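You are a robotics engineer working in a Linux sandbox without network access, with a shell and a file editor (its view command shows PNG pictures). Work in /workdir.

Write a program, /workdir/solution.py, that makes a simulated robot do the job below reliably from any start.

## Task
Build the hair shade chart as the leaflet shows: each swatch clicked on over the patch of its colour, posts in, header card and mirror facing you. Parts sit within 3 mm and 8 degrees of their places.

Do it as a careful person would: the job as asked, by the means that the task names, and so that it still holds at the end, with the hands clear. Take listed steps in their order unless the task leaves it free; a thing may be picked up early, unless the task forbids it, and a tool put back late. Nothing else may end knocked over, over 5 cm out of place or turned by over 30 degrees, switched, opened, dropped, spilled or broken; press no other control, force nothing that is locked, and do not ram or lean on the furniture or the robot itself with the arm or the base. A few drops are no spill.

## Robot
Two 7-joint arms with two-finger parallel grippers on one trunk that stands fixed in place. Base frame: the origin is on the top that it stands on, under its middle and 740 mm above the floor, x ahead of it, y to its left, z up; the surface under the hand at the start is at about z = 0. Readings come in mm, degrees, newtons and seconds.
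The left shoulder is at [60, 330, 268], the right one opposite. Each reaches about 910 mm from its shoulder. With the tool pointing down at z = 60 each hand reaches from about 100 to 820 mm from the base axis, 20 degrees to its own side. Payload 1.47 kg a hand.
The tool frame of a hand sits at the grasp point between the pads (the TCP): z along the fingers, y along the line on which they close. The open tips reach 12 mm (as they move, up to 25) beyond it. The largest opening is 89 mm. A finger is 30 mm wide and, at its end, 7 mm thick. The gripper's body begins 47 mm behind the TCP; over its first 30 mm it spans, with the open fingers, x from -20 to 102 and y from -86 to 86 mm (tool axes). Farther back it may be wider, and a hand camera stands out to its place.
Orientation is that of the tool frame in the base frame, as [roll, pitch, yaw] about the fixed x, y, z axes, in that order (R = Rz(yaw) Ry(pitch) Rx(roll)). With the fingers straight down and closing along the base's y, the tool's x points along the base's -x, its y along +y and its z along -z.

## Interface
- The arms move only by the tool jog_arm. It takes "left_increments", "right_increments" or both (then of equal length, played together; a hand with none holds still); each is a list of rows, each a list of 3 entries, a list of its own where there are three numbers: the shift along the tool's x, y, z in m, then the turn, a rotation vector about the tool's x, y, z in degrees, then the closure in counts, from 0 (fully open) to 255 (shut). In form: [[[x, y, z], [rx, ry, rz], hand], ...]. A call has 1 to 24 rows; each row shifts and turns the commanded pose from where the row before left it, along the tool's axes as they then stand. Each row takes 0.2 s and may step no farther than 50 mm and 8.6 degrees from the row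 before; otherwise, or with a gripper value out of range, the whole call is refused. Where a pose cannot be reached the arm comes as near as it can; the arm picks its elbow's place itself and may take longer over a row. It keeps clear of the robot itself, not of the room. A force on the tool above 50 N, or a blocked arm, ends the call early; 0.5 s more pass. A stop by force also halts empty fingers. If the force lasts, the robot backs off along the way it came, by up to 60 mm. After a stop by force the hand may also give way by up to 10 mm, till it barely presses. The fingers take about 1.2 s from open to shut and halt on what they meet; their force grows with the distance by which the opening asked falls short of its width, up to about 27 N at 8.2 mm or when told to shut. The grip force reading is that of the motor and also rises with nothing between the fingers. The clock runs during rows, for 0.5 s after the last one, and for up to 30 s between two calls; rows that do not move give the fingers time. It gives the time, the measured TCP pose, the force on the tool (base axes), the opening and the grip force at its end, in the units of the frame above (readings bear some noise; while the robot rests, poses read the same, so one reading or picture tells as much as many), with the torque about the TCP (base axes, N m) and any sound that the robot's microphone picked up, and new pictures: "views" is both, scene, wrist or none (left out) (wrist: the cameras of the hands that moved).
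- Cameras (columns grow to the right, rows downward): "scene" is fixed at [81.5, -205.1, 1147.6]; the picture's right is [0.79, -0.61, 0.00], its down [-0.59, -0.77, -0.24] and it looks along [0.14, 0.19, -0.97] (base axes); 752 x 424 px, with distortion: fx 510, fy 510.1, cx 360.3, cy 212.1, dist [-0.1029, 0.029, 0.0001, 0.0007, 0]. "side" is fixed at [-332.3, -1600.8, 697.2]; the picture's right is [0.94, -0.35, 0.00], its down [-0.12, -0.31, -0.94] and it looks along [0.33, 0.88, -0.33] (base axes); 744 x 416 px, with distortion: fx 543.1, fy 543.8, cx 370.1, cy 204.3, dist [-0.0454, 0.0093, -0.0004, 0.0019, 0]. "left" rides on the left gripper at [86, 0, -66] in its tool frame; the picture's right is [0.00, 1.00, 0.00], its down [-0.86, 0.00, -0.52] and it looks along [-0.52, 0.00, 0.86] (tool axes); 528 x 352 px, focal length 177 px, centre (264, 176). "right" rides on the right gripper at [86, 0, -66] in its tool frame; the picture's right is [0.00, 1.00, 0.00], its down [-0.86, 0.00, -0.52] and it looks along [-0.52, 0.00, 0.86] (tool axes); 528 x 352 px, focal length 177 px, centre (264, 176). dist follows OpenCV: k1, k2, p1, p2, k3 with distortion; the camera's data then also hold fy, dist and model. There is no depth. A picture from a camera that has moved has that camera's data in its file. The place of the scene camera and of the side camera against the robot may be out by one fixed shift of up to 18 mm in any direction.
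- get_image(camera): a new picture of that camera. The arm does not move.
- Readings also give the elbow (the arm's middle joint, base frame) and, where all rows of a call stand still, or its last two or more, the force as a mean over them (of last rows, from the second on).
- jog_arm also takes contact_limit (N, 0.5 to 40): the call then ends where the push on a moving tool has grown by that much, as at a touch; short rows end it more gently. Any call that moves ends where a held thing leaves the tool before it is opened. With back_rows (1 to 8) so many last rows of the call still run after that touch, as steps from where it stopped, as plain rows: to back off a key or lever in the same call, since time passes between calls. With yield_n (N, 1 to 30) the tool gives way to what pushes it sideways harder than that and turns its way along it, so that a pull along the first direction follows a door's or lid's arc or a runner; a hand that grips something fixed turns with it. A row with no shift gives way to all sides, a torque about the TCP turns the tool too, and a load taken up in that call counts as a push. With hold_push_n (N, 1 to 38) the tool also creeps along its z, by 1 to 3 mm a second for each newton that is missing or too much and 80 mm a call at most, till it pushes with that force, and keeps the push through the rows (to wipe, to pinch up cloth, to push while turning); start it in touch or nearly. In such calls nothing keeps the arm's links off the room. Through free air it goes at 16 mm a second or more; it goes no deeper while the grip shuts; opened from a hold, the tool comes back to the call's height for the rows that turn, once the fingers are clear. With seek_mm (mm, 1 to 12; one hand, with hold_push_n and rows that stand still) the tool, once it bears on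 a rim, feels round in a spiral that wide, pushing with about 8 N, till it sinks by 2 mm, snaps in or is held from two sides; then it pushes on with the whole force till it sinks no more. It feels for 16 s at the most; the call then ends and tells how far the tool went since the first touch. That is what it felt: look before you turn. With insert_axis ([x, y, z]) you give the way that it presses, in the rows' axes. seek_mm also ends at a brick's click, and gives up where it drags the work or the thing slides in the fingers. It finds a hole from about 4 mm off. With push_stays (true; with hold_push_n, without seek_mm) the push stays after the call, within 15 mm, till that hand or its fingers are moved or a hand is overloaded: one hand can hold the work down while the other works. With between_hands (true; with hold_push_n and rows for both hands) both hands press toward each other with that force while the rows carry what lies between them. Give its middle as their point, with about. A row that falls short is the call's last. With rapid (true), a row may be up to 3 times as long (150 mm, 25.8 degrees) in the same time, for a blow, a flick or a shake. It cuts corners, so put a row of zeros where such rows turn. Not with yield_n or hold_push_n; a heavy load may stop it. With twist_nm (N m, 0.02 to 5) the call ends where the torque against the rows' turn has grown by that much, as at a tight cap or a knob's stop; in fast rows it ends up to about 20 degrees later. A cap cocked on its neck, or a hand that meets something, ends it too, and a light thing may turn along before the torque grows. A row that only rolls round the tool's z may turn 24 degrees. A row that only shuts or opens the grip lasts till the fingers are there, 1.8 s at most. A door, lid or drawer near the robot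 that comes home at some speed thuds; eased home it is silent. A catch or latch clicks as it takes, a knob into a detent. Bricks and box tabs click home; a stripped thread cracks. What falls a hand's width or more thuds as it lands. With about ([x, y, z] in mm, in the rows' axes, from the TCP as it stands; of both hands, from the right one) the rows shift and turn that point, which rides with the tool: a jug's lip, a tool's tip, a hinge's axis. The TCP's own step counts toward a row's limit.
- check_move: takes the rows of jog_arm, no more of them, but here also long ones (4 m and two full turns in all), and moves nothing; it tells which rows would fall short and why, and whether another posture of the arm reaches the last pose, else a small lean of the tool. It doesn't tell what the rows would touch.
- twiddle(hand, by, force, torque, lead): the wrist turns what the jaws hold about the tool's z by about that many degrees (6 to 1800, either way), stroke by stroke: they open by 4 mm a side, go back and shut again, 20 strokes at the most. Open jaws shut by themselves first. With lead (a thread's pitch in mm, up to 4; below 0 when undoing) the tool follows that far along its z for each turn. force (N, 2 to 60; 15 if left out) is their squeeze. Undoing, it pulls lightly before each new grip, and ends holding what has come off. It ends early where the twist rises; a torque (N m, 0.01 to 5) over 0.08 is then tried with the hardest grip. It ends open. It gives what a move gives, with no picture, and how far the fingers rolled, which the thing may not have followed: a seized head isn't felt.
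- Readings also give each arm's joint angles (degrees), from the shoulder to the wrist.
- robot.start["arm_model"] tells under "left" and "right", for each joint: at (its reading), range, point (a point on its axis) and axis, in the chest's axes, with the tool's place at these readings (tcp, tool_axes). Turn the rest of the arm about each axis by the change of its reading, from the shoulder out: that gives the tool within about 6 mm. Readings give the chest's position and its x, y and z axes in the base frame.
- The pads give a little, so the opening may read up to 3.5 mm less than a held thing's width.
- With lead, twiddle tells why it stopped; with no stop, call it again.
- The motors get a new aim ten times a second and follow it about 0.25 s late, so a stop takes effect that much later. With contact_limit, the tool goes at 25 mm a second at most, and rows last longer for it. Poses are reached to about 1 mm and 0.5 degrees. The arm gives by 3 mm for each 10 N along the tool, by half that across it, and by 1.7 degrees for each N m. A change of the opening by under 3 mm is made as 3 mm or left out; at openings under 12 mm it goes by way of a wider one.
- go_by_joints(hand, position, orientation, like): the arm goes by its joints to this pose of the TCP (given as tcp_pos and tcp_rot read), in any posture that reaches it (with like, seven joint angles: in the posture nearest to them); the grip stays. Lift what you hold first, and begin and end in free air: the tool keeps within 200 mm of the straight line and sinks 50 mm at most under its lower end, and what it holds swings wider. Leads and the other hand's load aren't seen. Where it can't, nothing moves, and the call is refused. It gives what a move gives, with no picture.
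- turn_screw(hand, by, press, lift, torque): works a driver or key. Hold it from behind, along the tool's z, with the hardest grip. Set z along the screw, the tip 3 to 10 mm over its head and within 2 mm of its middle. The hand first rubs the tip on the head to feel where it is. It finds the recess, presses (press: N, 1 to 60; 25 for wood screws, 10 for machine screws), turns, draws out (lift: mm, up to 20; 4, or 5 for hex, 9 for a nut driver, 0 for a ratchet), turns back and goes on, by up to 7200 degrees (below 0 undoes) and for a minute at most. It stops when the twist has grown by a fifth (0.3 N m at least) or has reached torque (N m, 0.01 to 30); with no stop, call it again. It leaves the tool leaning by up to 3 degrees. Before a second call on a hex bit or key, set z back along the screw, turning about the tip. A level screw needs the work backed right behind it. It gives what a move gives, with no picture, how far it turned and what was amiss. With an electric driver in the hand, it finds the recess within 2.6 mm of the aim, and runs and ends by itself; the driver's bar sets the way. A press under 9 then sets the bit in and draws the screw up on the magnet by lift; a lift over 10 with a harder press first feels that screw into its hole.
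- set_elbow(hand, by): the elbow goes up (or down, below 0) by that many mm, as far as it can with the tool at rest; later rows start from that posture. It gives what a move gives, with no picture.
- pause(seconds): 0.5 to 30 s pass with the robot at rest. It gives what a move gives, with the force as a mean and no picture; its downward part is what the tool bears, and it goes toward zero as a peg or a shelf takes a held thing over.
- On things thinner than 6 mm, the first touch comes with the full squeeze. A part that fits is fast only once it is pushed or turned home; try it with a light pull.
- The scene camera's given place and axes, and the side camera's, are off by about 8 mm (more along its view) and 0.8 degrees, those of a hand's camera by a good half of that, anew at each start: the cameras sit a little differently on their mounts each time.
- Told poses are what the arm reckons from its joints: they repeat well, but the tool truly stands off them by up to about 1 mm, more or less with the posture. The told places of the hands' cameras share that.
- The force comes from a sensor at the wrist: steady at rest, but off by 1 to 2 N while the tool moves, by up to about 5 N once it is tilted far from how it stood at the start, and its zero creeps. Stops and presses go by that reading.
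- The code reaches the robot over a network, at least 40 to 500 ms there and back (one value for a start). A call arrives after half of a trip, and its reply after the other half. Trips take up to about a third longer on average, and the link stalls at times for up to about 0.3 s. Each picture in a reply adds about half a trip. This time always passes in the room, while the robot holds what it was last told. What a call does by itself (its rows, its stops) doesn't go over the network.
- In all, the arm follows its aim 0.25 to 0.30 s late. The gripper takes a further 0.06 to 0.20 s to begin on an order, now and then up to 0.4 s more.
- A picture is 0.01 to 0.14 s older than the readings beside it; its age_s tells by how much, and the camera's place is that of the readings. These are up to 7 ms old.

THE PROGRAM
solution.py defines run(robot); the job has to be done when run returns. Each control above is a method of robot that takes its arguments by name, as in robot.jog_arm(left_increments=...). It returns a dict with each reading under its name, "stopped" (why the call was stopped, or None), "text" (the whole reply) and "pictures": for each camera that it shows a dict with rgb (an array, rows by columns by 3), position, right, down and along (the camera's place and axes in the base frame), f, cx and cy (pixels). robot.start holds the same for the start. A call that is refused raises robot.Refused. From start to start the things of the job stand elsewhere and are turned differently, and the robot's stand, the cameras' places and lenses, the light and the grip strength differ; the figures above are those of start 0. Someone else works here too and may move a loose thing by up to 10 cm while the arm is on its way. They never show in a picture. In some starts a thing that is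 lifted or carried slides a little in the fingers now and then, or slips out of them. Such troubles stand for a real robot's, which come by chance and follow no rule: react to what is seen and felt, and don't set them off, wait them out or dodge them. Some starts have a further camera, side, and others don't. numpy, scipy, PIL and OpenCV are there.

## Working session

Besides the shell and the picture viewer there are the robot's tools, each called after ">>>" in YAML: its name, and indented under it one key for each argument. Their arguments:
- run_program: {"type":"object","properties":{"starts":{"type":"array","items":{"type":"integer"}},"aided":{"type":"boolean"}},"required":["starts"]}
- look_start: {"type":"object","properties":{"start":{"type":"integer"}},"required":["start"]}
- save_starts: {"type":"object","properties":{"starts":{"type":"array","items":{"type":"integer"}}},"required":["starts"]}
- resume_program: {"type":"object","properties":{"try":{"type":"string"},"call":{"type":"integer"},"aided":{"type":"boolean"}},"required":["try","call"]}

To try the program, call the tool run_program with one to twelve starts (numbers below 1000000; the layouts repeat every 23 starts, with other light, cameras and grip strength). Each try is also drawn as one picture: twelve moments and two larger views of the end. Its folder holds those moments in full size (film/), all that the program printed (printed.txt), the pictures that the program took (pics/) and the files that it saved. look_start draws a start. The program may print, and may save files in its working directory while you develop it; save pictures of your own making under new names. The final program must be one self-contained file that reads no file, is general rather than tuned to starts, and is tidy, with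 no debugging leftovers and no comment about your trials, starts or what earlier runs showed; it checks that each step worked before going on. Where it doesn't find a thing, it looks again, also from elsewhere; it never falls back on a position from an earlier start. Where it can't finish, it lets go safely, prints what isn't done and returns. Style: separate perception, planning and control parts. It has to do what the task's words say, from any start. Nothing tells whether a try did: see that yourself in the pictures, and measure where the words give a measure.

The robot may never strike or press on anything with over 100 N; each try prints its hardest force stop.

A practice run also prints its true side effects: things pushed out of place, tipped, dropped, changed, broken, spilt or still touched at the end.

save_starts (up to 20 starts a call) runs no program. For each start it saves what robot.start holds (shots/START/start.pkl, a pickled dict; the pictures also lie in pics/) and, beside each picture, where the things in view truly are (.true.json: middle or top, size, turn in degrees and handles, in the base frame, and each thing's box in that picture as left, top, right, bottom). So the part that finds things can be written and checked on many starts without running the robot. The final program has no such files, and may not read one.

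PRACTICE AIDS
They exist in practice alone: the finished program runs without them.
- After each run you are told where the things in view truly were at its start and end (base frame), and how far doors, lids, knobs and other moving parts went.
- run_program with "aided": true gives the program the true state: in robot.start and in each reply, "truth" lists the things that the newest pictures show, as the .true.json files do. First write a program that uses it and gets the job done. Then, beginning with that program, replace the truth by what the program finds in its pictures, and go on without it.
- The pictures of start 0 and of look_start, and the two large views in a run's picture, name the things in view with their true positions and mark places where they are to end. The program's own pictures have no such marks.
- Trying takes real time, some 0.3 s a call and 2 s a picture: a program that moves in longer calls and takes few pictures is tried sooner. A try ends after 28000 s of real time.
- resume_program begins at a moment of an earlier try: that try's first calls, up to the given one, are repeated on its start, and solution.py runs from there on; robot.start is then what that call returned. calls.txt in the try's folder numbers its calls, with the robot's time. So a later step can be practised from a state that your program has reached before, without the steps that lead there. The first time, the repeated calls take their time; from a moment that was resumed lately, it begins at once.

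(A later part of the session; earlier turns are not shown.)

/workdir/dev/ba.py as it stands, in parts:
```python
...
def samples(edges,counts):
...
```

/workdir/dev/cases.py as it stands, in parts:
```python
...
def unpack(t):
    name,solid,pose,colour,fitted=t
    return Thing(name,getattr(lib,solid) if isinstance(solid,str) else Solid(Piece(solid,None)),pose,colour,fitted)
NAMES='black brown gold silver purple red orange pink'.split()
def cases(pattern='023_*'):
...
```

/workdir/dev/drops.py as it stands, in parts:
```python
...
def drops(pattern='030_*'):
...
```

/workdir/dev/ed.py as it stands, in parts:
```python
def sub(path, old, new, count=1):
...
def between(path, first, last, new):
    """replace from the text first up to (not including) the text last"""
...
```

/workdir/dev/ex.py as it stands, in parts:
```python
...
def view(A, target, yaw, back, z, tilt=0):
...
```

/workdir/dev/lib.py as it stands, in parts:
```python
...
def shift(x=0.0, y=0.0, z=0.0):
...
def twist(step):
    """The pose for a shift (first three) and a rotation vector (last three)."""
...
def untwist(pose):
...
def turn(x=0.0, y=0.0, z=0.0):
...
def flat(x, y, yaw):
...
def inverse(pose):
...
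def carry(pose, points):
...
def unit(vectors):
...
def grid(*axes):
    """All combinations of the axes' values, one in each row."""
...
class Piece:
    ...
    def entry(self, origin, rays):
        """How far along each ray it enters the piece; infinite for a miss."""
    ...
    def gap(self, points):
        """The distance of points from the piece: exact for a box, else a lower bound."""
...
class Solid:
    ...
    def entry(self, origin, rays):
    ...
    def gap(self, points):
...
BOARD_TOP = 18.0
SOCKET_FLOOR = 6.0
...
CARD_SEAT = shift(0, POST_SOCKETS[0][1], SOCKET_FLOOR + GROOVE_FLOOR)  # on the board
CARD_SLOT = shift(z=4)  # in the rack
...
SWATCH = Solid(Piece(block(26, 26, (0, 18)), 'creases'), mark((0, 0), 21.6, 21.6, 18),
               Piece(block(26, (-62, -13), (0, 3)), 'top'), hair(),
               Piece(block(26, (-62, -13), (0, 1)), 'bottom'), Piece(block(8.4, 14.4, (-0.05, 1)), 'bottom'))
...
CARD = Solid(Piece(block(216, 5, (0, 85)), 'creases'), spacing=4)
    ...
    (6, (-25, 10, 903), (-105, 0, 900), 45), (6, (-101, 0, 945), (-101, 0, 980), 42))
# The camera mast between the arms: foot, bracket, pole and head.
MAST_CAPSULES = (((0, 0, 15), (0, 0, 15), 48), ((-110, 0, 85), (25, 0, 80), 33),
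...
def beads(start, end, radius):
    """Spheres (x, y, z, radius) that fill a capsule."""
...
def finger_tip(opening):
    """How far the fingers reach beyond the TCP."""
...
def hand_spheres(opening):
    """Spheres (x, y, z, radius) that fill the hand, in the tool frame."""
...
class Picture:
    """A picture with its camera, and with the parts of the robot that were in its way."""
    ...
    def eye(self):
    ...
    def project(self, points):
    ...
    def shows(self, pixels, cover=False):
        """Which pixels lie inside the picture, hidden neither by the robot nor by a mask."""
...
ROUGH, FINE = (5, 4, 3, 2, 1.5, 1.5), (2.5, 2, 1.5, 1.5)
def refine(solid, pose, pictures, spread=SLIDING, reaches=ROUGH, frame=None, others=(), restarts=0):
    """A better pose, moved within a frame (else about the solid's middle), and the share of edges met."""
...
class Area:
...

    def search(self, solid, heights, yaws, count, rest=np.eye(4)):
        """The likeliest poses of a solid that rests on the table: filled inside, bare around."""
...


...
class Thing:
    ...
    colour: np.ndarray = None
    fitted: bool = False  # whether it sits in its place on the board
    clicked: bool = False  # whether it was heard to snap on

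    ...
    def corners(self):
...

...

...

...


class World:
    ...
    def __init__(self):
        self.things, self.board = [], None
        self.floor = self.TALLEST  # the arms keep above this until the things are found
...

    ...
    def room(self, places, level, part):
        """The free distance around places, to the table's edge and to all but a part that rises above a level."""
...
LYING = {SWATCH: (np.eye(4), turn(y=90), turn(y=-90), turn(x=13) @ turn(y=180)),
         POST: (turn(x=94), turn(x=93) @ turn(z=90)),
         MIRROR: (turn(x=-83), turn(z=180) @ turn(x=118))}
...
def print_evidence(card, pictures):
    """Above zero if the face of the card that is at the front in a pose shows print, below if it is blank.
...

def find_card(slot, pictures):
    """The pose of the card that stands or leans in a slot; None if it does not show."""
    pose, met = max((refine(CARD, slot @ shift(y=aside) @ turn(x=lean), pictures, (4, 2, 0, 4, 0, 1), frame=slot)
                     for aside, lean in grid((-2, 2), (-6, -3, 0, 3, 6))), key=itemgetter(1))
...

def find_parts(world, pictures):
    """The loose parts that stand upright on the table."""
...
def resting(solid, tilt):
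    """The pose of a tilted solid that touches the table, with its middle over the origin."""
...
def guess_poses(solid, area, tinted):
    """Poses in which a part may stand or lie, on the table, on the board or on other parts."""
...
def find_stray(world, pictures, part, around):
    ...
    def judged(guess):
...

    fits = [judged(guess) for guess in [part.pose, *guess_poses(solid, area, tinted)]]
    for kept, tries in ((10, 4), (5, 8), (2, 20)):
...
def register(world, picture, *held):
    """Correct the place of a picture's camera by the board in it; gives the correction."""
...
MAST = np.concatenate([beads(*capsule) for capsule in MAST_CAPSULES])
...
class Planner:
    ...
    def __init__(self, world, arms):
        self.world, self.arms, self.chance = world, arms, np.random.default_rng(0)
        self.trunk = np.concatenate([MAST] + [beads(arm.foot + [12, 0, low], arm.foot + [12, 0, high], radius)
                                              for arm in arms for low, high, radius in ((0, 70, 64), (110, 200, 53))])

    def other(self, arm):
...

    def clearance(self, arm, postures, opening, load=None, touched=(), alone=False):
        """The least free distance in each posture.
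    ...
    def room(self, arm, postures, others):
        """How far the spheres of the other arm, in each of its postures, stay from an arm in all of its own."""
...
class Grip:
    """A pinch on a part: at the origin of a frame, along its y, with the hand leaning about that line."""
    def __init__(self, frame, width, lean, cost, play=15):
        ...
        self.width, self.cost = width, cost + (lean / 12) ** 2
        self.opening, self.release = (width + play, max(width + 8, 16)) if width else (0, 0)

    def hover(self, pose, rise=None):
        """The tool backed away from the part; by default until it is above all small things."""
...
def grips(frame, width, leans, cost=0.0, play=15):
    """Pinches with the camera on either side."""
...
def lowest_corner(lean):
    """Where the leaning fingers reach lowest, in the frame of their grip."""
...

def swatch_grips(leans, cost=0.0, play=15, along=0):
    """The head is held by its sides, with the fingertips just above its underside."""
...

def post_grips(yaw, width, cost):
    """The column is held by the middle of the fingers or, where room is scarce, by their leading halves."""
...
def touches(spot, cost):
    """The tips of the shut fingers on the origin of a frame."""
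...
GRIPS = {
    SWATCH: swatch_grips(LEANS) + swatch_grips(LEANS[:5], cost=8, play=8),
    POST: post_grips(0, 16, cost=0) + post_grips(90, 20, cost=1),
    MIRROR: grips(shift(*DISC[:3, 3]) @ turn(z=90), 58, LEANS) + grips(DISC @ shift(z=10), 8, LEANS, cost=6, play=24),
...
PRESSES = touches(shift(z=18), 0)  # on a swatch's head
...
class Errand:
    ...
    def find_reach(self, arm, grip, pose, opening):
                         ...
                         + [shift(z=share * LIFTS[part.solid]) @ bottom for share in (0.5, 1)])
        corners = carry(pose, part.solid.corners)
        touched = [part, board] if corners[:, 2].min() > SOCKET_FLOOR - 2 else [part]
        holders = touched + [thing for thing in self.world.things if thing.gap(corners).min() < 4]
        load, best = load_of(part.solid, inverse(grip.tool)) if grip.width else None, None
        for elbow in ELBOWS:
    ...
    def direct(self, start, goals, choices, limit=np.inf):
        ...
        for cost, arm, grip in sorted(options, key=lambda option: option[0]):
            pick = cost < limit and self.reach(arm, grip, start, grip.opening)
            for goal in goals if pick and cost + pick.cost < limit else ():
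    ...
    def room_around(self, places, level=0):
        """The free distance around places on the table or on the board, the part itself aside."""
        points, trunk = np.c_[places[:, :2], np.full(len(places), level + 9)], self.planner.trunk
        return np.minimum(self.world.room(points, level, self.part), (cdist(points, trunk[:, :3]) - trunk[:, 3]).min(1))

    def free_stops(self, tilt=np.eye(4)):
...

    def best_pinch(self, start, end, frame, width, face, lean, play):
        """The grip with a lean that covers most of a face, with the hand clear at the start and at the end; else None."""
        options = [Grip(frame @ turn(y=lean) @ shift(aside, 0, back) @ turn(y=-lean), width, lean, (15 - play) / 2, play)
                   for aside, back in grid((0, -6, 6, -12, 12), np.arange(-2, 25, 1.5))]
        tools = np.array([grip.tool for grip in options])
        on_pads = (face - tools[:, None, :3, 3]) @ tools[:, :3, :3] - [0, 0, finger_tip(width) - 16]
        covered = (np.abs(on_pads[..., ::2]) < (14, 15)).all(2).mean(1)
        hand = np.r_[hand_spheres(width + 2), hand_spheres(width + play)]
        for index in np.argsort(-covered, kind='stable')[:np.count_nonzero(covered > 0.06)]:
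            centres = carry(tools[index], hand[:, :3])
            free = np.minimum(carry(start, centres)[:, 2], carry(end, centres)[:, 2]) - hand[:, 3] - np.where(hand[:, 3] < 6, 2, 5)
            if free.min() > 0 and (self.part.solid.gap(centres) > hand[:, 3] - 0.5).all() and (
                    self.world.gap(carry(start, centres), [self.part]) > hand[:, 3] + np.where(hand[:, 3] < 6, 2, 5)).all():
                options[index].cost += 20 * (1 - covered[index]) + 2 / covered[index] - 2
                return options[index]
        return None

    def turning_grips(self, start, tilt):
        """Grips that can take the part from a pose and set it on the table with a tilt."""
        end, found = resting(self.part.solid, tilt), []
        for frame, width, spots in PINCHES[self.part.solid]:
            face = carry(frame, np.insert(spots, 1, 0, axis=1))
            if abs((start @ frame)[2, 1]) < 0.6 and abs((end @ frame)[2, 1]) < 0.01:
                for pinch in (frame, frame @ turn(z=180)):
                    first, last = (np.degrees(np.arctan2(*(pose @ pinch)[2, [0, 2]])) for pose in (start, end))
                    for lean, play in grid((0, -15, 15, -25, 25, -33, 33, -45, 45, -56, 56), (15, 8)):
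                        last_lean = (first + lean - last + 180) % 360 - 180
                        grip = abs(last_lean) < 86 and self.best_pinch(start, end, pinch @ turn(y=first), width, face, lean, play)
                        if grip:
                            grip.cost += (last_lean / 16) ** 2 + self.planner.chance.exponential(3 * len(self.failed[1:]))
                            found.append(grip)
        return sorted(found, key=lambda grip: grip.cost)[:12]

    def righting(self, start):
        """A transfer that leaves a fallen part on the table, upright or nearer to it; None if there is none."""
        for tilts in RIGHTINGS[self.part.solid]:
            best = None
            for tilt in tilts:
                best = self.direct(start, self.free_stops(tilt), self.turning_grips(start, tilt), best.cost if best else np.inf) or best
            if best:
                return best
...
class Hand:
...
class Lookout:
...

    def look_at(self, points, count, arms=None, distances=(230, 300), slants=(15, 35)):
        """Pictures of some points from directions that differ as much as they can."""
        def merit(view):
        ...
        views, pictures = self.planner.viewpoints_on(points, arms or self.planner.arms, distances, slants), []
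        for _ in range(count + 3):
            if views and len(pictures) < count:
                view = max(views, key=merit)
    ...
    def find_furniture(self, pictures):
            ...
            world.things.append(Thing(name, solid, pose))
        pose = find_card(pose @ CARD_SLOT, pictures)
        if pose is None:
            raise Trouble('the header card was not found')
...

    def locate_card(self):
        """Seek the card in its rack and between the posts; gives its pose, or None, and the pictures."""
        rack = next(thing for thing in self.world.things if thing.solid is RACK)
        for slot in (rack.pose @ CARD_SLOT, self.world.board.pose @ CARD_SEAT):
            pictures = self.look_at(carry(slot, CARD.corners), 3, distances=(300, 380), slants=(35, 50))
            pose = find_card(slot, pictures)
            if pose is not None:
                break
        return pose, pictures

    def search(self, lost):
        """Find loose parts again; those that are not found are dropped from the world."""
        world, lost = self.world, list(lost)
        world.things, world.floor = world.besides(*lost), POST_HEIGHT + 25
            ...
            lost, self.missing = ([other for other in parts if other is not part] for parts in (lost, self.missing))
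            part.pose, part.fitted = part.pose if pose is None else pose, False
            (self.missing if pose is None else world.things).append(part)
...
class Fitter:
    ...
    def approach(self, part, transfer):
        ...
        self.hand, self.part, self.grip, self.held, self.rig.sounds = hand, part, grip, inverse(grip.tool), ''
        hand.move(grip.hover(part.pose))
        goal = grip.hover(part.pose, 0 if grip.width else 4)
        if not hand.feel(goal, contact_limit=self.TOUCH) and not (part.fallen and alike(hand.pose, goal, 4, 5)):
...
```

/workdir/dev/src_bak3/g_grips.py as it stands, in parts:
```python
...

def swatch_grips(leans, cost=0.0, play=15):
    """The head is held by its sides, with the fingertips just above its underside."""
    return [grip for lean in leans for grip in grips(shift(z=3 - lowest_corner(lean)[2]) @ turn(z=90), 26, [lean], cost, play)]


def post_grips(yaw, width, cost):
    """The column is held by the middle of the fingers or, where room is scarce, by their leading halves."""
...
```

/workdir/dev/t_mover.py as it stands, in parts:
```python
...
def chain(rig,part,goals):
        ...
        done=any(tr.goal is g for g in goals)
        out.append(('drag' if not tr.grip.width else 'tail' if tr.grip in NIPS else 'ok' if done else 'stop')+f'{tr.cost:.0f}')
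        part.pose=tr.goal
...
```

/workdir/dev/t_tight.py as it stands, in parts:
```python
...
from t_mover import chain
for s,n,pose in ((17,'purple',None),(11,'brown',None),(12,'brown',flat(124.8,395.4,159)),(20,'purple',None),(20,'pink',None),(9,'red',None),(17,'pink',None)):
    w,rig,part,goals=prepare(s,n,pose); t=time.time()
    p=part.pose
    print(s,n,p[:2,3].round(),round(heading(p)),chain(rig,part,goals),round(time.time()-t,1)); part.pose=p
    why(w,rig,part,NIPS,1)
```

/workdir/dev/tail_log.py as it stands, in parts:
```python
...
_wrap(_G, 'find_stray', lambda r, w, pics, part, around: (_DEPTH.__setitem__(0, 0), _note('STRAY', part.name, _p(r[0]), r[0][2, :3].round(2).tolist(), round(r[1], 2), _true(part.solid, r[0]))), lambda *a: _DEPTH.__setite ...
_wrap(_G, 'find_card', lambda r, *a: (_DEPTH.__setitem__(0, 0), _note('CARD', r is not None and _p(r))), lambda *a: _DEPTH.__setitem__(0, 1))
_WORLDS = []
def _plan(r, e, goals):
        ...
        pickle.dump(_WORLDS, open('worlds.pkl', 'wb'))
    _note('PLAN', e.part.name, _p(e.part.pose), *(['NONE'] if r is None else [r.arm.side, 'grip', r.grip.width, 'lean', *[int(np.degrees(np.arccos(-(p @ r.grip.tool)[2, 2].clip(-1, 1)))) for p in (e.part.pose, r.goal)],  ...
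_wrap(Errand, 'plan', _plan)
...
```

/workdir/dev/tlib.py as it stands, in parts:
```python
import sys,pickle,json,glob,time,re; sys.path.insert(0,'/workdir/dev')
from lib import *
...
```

View /tmp/s.png

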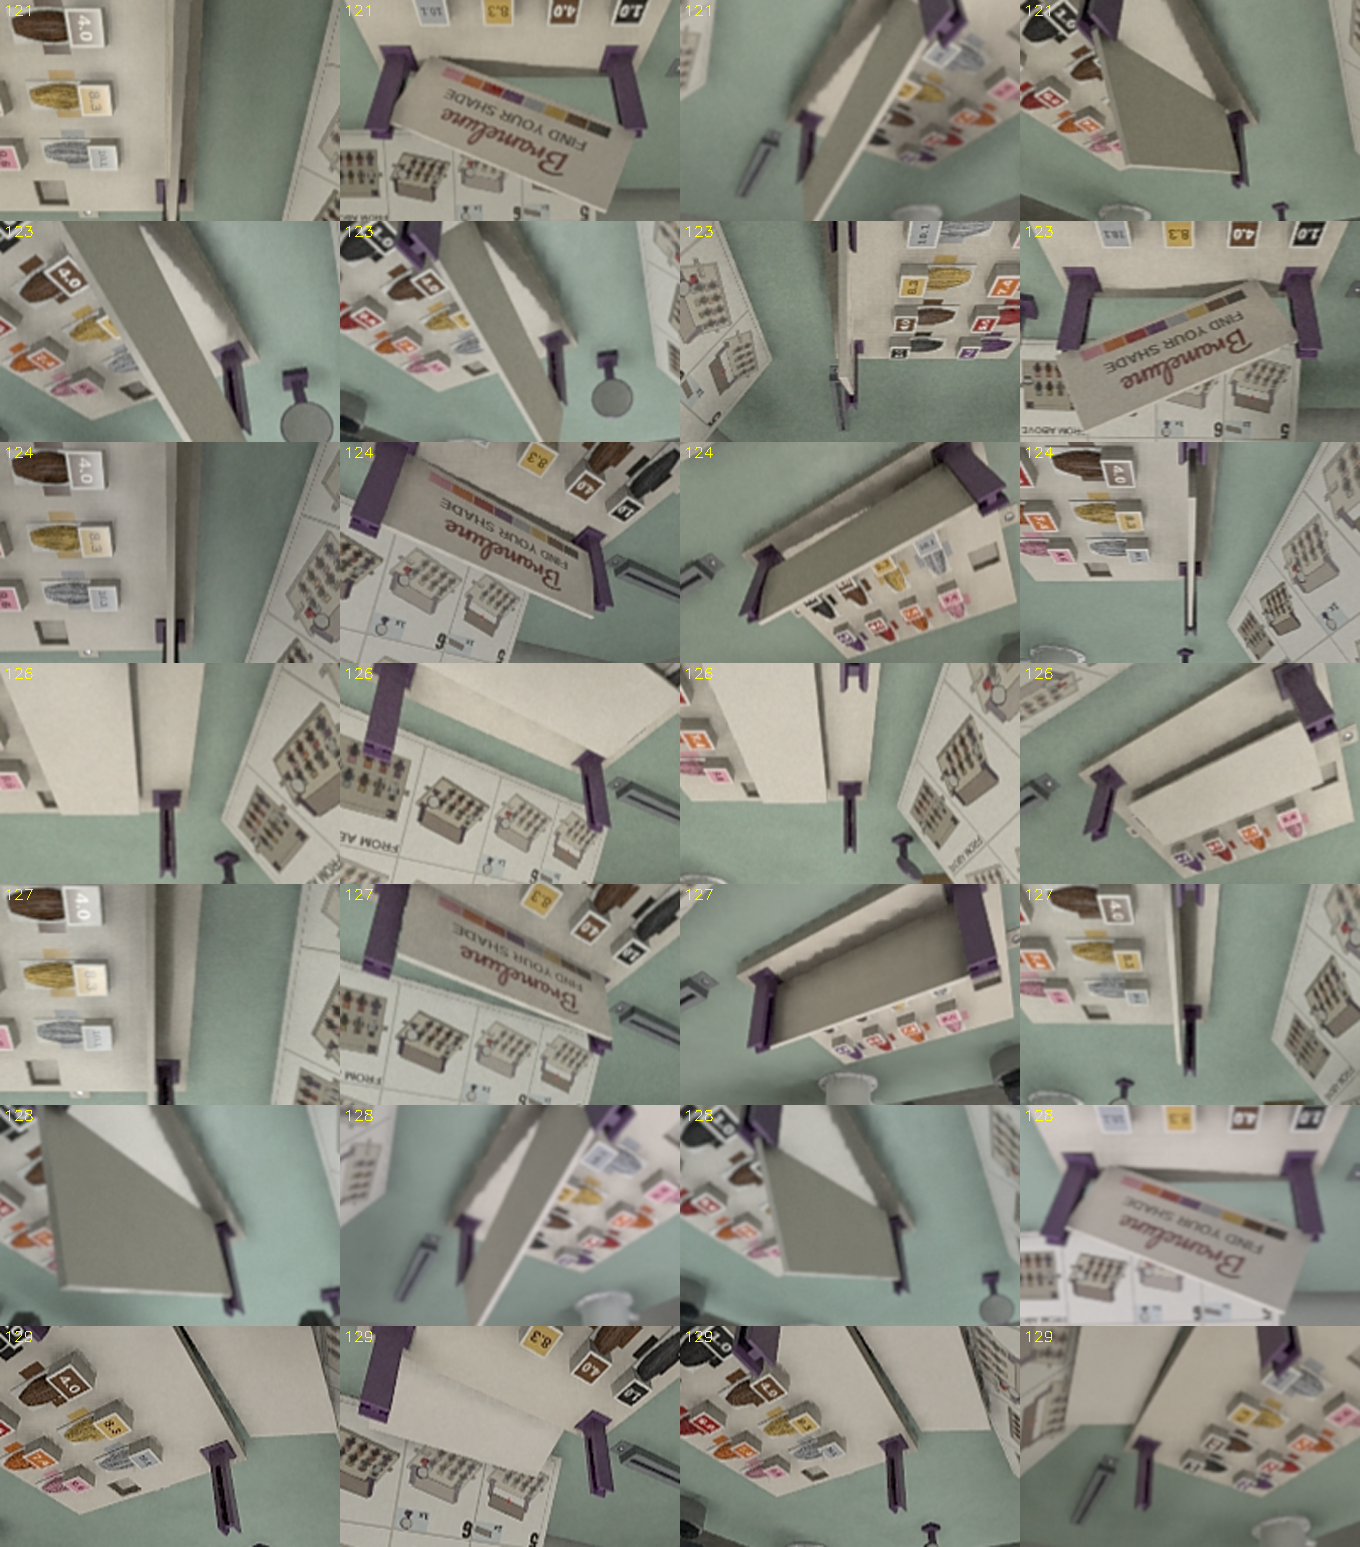

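```bash
cd /workdir && cat > /tmp/e.py <<'EOF'
import sys; sys.path.insert(0,'/workdir/dev')
from ed import *
# --- card finder
sub('d_xfind.py',"""def find_card(slot, pictures):
    \"\"\"The pose of the card that stands or leans in a slot; None if it does not show.\"\"\"
    pose, met""","""def find_racked_card(world, pictures):
    \"\"\"The pose of the card if it stands or leans in its rack; else None.\"\"\"
    slot = world.rack.pose @ CARD_SLOT
    pose, met""")
sub('d_xfind.py',"""def find_parts(world, pictures):""","""def find_dropped_card(world, pictures):
    \"\"\"The pose of the card if it stands in the posts' grooves, tipped or not, or leans on the posts; else None.\"\"\"
    seat, chance = world.board.pose @ CARD_SEAT, np.random.default_rng(0)
    floor = world.board.pose @ shift(*CARD_SEAT[:2, 3], BOARD_TOP)
    guesses = [seat] + [floor @ resting(CARD, turn(y=tip)) for tip in (-23, -15, -7, 7, 15, 23)]
    guesses += [floor @ shift(y=side * 13) @ resting(CARD, turn(x=side * lean)) for side, lean in grid((-1, 1), (0, 12, 25))]

    def fitted(guess):
        return refine(CARD, guess, pictures, (8, 5, 8, 6, 6, 4), (8, 6, *ROUGH[1:]), seat @ shift(*CARD.middle))

    fits = [fitted(guess @ shift(along)) for guess in guesses for along in (-10, 0, 10)]
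    for _ in range(20):
        fits.append(fitted(max(fits, key=itemgetter(1))[0] @ twist(chance.normal(0, (5, 3, 5, 3, 3, 1)))))
    pose, met = max(fits, key=itemgetter(1))
    return pose if met > 0.55 and print_evidence(pose, pictures) > 0 else None


def find_parts(world, pictures):""")
sub('d_world.py',"self.things, self.board = [], None","self.things, self.board, self.leaflet, self.rack = [], None, None, None")
sub('i_lookout.py',"""        pose = find_card(pose @ CARD_SLOT, pictures)
""","""        world.leaflet, world.rack = world.things[1:]
        pose = find_racked_card(world, pictures)
""")
between('i_lookout.py',"    def locate_card(self):","    def search(self","""    def locate_card(self):
        \"\"\"Seek the card in its rack and at the posts; gives its pose, or None, and the pictures.\"\"\"
        world = self.world
        for slot, find in ((world.rack.pose @ CARD_SLOT, find_racked_card), (world.board.pose @ CARD_SEAT, find_dropped_card)):
            pictures = self.look_at(carry(slot, CARD.corners), 3, distances=(300, 380), slants=(35, 50), front=-slot[:3, 1])
            for picture in pictures:
                register(world, picture)
            pose = find(world, pictures)
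            if pose is not None:
                break
        return pose, pictures

""")
sub('i_lookout.py',"""slants=(15, 35)):
        \"\"\"Pictures of some points from directions that differ as much as they can.\"\"\"""","""slants=(15, 35), front=None):
        \"\"\"Pictures of some points from directions that differ as much as they can; from their front, if they have one.\"\"\"""")
sub('i_lookout.py',"""        for _ in range(count + 3):
""","""        views = [view for view in views if front is None or unit(view.camera[:3, 3] - points.mean(0)) @ front > 0.35] or views
        for _ in range(count + 3):
""")
# --- earlier pose as a guess
sub('d_world.py',"""    fitted: bool = False""","""    seen: np.ndarray = None  # the pose in which a search last found it
    fitted: bool = False""")
sub('d_xfind.py',"""    fits = [judged(guess) for guess in [part.pose, *guess_poses(solid, area, tinted)]]""","""    fits = [judged(guess) for guess in [part.pose, part.seen, *guess_poses(solid, area, tinted)] if guess is not None]""")
sub('i_lookout.py',"""            part.pose, part.fitted = part.pose if pose is None else pose, False""","""            part.pose, part.seen, part.fitted = part.pose if pose is None else pose, pose, False""")
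# --- trunk
sub('f_planner.py',"""        self.trunk = np.concatenate([MAST] + [beads(arm.foot + [12, 0, low], arm.foot + [12, 0, high], radius)
                                              for arm in arms for low, high, radius in ((0, 70, 64), (110, 200, 53))])
""","""        self.trunk = np.concatenate([MAST] + [np.add(ARM_BASE, [*arm.foot, 0]) for arm in arms])
""")
sub('f_planner.py',"""    def clearance(self""","""    def trunk_gap(self, points):
        return (cdist(points, self.trunk[:, :3]) - self.trunk[:, 3]).min(1)

    def clearance(self""")
sub('b_shapes.py',"""# The camera mast""","""# Spheres (x, y, z, radius) about an arm's foot that the robot keeps its hands away from.
ARM_BASE = [(13, 0, z, 64) for z in (0, 35, 52, 69, 86)] + [(10, 0, z, 55) for z in (110, 140, 170, 200)]
# The camera mast""")
sub('g_grips.py',"""        points, trunk = np.c_[places[:, :2], np.full(len(places), level + 9)], self.planner.trunk
        return np.minimum(self.world.room(points, level, self.part), (cdist(points, trunk[:, :3]) - trunk[:, 3]).min(1))
""","""        points = np.c_[places[:, :2], np.full(len(places), level + 9)]
        return np.minimum(self.world.room(points, level, self.part), self.planner.trunk_gap(points))
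""")
# --- grips
between('g_grips.py','def swatch_grips','def post_grips','''def swatch_grips(leans, cost=0.0, play=15):
    """The head is held by its sides, with the fingertips just above its underside."""
    return [grip for lean in leans for grip in grips(shift(z=3 - lowest_corner(lean)[2]) @ turn(z=90), 26, [lean], cost, play)]


''')
between('g_grips.py','NIPS = ','FEET = ','')
sub('g_grips.py',"""        self.opening, self.release =""","""        self.skew = np.eye(4)  # how the part turns as the fingers close on it
        self.opening, self.release =""")
sub('g_grips.py',"self.reach(arm, grip, start, grip.opening)","self.reach(arm, grip, start @ grip.skew, grip.opening)")
sub('g_grips.py',"""        holders = touched + [thing for thing in self.world.things if thing.gap(corners).min() < 4]
""","""        holders = touched + [thing for thing in self.world.things if thing.gap(edges).min() < 4]
""")
sub('g_grips.py',"""        corners = carry(pose, part.solid.corners)
        touched = [part, board] if corners[:, 2].min() > SOCKET_FLOOR - 2 else [part]""","""        edges = carry(pose, part.solid.samples[::2, :3])
        touched = [part, board] if edges[:, 2].min() > SOCKET_FLOOR - 2 else [part]""")
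between('g_grips.py',"    def best_pinch(",None,'''    def best_pinch(self, start, end, frame, width, face, lean, play):
        """The grip with a lean that covers most of a face, with the hand clear at the start and at the end; else None."""
        options = [Grip(frame @ turn(y=lean) @ shift(aside, 0, back) @ turn(y=-lean), width, lean, (15 - play) / 2, play)
                   for aside, back in grid((0, -6, 6, -12, 12, -16, 16), np.arange(-2, 25, 1.5))]
        tools = np.array([grip.tool for grip in options])
        on_pads = (face - tools[:, None, :3, 3]) @ tools[:, :3, :3] - [0, 0, finger_tip(width) - 16]
        covered = (np.abs(on_pads[..., ::2]) < (14, 15)).all(2).mean(1)
        hand = np.r_[hand_spheres(width + 2), hand_spheres(width + play)]
        needed = hand[:, 3] + np.where(hand[:, 3] < 6, 2, 5)
        for index in np.argsort(-covered, kind='stable')[:np.count_nonzero(covered > 0.06)]:
            centres = carry(tools[index], hand[:, :3])
            first, last = carry(start, centres), carry(end, centres)
            if ((np.minimum(first[:, 2], last[:, 2]) > needed).all() and (self.part.solid.gap(centres) > hand[:, 3] - 0.5).all()
                    and (np.minimum(self.world.gap(first, [self.part]), self.planner.trunk_gap(first) - 9) > needed).all()):
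                options[index].cost += 20 * (1 - covered[index]) + 2 / covered[index] - 2
                return options[index]
        return None

    def pinches(self, start, end, frame, width, spots, plays):
        """Grips on one pair of faces that can take the part from one pose to another."""
        face, found = carry(frame, np.insert(spots, 1, 0, axis=1)), []
        for pinch in (frame, frame @ turn(z=180)):
            first, last = (np.degrees(np.arctan2(*(pose @ pinch)[2, [0, 2]])) for pose in (start, end))
            for lean, play in grid((0, -15, 15, -25, 25, -33, 33, -45, 45, -56, 56), plays):
                last_lean = (first + lean - last + 180) % 360 - 180
                grip = abs(last_lean) < 86 and self.best_pinch(start, end, pinch @ turn(y=first), width, face, lean, play)
                if grip:
                    grip.cost += (last_lean / 16) ** 2 + self.planner.chance.exponential(3 * len(self.failed[1:]))
                    found.append(grip)
        return found

    def turning_grips(self, start, tilt):
        """Grips that can take the part from a pose and set it on the table with a tilt.

        Where the faces to be pinched stand askew, the fingers may also close level and so turn the part.
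        """
        end, found = resting(self.part.solid, tilt), []
        for frame, width, spots in PINCHES[self.part.solid]:
            upwards = (start @ frame)[2, :3]
            if abs(upwards[1]) < 0.65 and abs((end @ frame)[2, 1]) < 0.01:
                found += self.pinches(start, end, frame, width, spots, (15, 8))
                roll = np.degrees(np.arcsin(upwards[1]))
                skew = frame @ turn(*roll * unit(np.cross(upwards, (0, 1, 0)))) @ inverse(frame)
                for grip in self.pinches(start @ skew, end, frame, width, spots, [15]) if abs(roll) > 8 else ():
                    grip.skew, grip.cost = skew, grip.cost + abs(roll) / 8
                    found.append(grip)
        return sorted(found, key=lambda grip: grip.cost)[:12]

    def righting(self, start):
        """A transfer that leaves a fallen part on the table, upright or nearer to it; None if there is none."""
        for tilts in RIGHTINGS[self.part.solid]:
            best = None
            for tilt in tilts:
                best = self.direct(start, self.free_stops(tilt), self.turning_grips(start, tilt), best.cost if best else np.inf) or best
            if best:
                return best
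        return None

    def can_take(self, pose, tilt):
        return self.direct(pose, [pose @ grip.skew for grip in self.turning_grips(pose, tilt)[:1]], self.turning_grips(pose, tilt)) is not None

    def shifting(self, tilt):
        """A transfer that takes a fallen part as it lies to where it can be righted; None if there is none."""
        choices = self.turning_grips(self.part.pose, tilt)
        for stop in self.free_stops(tilt):
            first = self.direct(self.part.pose, [stop], choices)
            if first and self.righting(stop):
                return first
        return None

    def freeing(self, tilt):
        """A drag that takes a fallen part to where the fingers fit round it; None if there is none."""
        start, solid = self.part.pose, self.part.solid
        above = shift(z=100) @ shift(*(start @ PINCHES[solid][0][0])[:3, 3])
        depth = solid.entry((inverse(start) @ above)[:3, 3], -start[2, :3])
        choices = touches(inverse(start) @ above @ shift(z=-depth), 0)
        for stop in self.drag_stops():
            first = self.direct(start, [stop], choices)
            if first and self.can_take(stop, tilt):
                return first
        return None

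    def recovery(self):
        """The next transfer of a fallen part; None if there is none."""
        start = self.part.pose
        tilt = max(LYING[self.part.solid], key=lambda tilt: tilt[2, :3] @ start[2, :3])
        return self.righting(start) or (self.shifting if self.can_take(start, tilt) else self.freeing)(tilt)

    def plan(self, goals):
        """The next transfer of the part; None if it cannot be brought to any of the goals."""
        solid, start = self.part.solid, self.part.pose
        if self.part.fitted:
            return self.direct(start, [start], PRESSES)
        if solid is CARD:
            return self.direct(start, goals, GRIPS[CARD])
        if self.part.fallen:
            return self.recovery()
        best = self.detour(self.direct(start, goals, GRIPS[solid]), self.free_stops(), GRIPS[solid], goals)
        if not best or best.cost > self.EASY + 5:
            best = self.detour(best, self.free_stops(), self.turning_grips(start, np.eye(4)), goals)
        return self.detour(best, self.drag_stops(), DRAGS) if solid is SWATCH else best
''')
sub('g_grips.py',"""        return self.direct(pose, [pose @ grip.skew for grip in self.turning_grips(pose, tilt)[:1]], self.turning_grips(pose, tilt)) is not None
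""","""        return any(self.reach(arm, grip, pose @ grip.skew, grip.opening)
                   for grip in self.turning_grips(pose, tilt) for arm in self.planner.arms)
""")
sub('j_job.py',"""        hand.move(grip.hover(part.pose))
""","""        part.pose = part.pose @ grip.skew
        hand.move(grip.hover(part.pose))
""")
sub('/workdir/dev/tail_log.py',"'TAIL' if r.grip in NIPS else '' if r.grip.width else 'DRAG'","'DRAG' if not r.grip.width else 'SKEW' if np.trace(r.grip.skew) < 3.999 else '' if r.grip in GRIPS[e.part.solid] else 'TAIL'")
sub('/workdir/dev/tail_log.py',"_wrap(_G, 'find_card', lambda","for _n in ('find_racked_card', 'find_dropped_card'): _wrap(_G, _n, lambda")
sub('/workdir/dev/t_mover.py',"tr.grip in NIPS","tr.grip not in GRIPS[part.solid]")
sub('/workdir/dev/cases.py',"pose,colour,fitted)","pose,colour,None,fitted)")
sub('/workdir/dev/t_tight.py',"    why(w,rig,part,NIPS,1)\n","")
sub('/workdir/dev/t_tight.py',"(17,'pink',None))","(13,'post',None),(5,'pink',flat(41,-251,-153)),(21,'pink',flat(129,-268,50)),(6,'silver',None),(12,'silver',None))")
sub('/workdir/dev/t_tight.py',"prepare(s,n,pose)","prepare(s,n,pose,int(n=='post'))")
EOF
python /tmp/e.py && dev/build.sh dev/tail_log.py && cat > dev/t_dropcard.py <<'EOF'
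from drops import *
import lib
for c in drops():
    w=c['world']; P=[Picture(*a) for a in c['args']]; seat=w.board.pose@CARD_SEAT; m=carry(seat,CARD.middle)
    front=[p for p in P if unit(p.eye-m)@-seat[:3,1]>0.25 and p.shows(p.project(carry(seat,CARD.corners))).mean()>.7][:3]
    for p in front: register(w,p)
    t=time.time(); pose=find_dropped_card(w,front)
    print(c['id'],len(front),None if pose is None else (carry(pose,CARD.middle).round(),untwist(inverse(seat)@pose).round(1),refine(CARD,pose,front,reaches=FINE)[1].round(2),print_evidence(pose,front).round(2)),round(time.time()-t,1))
EOF
python dev/t_dropcard.py & python dev/t_tight.py; wait
```

```text
120 3 (array([433.,  99.,  88.]), array([14.2,  0.9,  3.7,  2.2, -0.9, -1.3]), np.float64(0.76), np.float64(0.16)) 2.4
121 3 (array([438., -10., 104.]), array([-17.8,   4.8,  24.3,   4.2,  25.1,  -1.5]), np.float64(0.88), np.float64(0.39)) 2.2
122 3 (array([387.,  -6., 102.]), array([ 14.2,   1. ,  21.5,   0.9, -24.6,   0. ]), np.float64(0.89), np.float64(0.35)) 2.5
123 2 (array([438.,  81., 106.]), array([ 28. ,   5.8,  26.6,   5.7, -26.5,   1. ]), np.float64(0.9), np.float64(0.45)) 1.9
124 3 (array([387., 141.,  74.]), array([-4.7,  1.2, -9.5,  0.6,  6. , -0.4]), np.float64(0.89), np.float64(0.41)) 3.1
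126 3 None 2.5
127 3 (array([374., 145.,  61.]), array([ -6. , -11.6, -23. ,   1. ,   0.3,   0.3]), np.float64(0.77), np.float64(0.26)) 2.6
128 3 (array([439.,  88., 102.]), array([-15.3,   2.2,  21.6,   0.9,  24.3,  -0.5]), np.float64(0.81), np.float64(0.25)) 2.1
129 2 None 1.6
130 3 (array([429.,  97.,  90.]), array([-7.8, -4.8,  6.1,  2.3,  1.3,  1.5]), np.float64(0.89), np.float64(0.19)) 2.2
131 3 (array([439.,  -7., 103.]), array([-21.2,   2. ,  22.6,   0.8,  25.1,   0.2]), np.float64(0.87), np.float64(0.47)) 3.0
17 purple [ 143. -313.] 104 ['drag25', 'ok8'] 17.0
11 brown [ 82. 434.] 171 ['drag18', 'ok19'] 66.1
12 brown [125. 395.] 159 ['drag30', 'stop11', 'ok3'] 21.9
20 purple [ 49. -67.] -4 ['drag12', 'ok13'] 14.0
20 pink [  73. -242.] 171 ['drag17', 'ok7'] 33.1
9 red [217. 300.] -142 ['drag3', 'ok3'] 11.4
13 post [ 164. -337.] -141 ['ok22'] 3.6
5 pink [  41. -251.] -153 ['drag34', 'stop9', 'ok3'] 19.1
21 pink [ 129. -268.] 50 ['NONE'] 14.6
6 silver [160. 360.] 12 ['drag23', 'ok3'] 13.8
12 silver [ 40. 457.] -20 ['drag21', 'ok7'] 13.2
```

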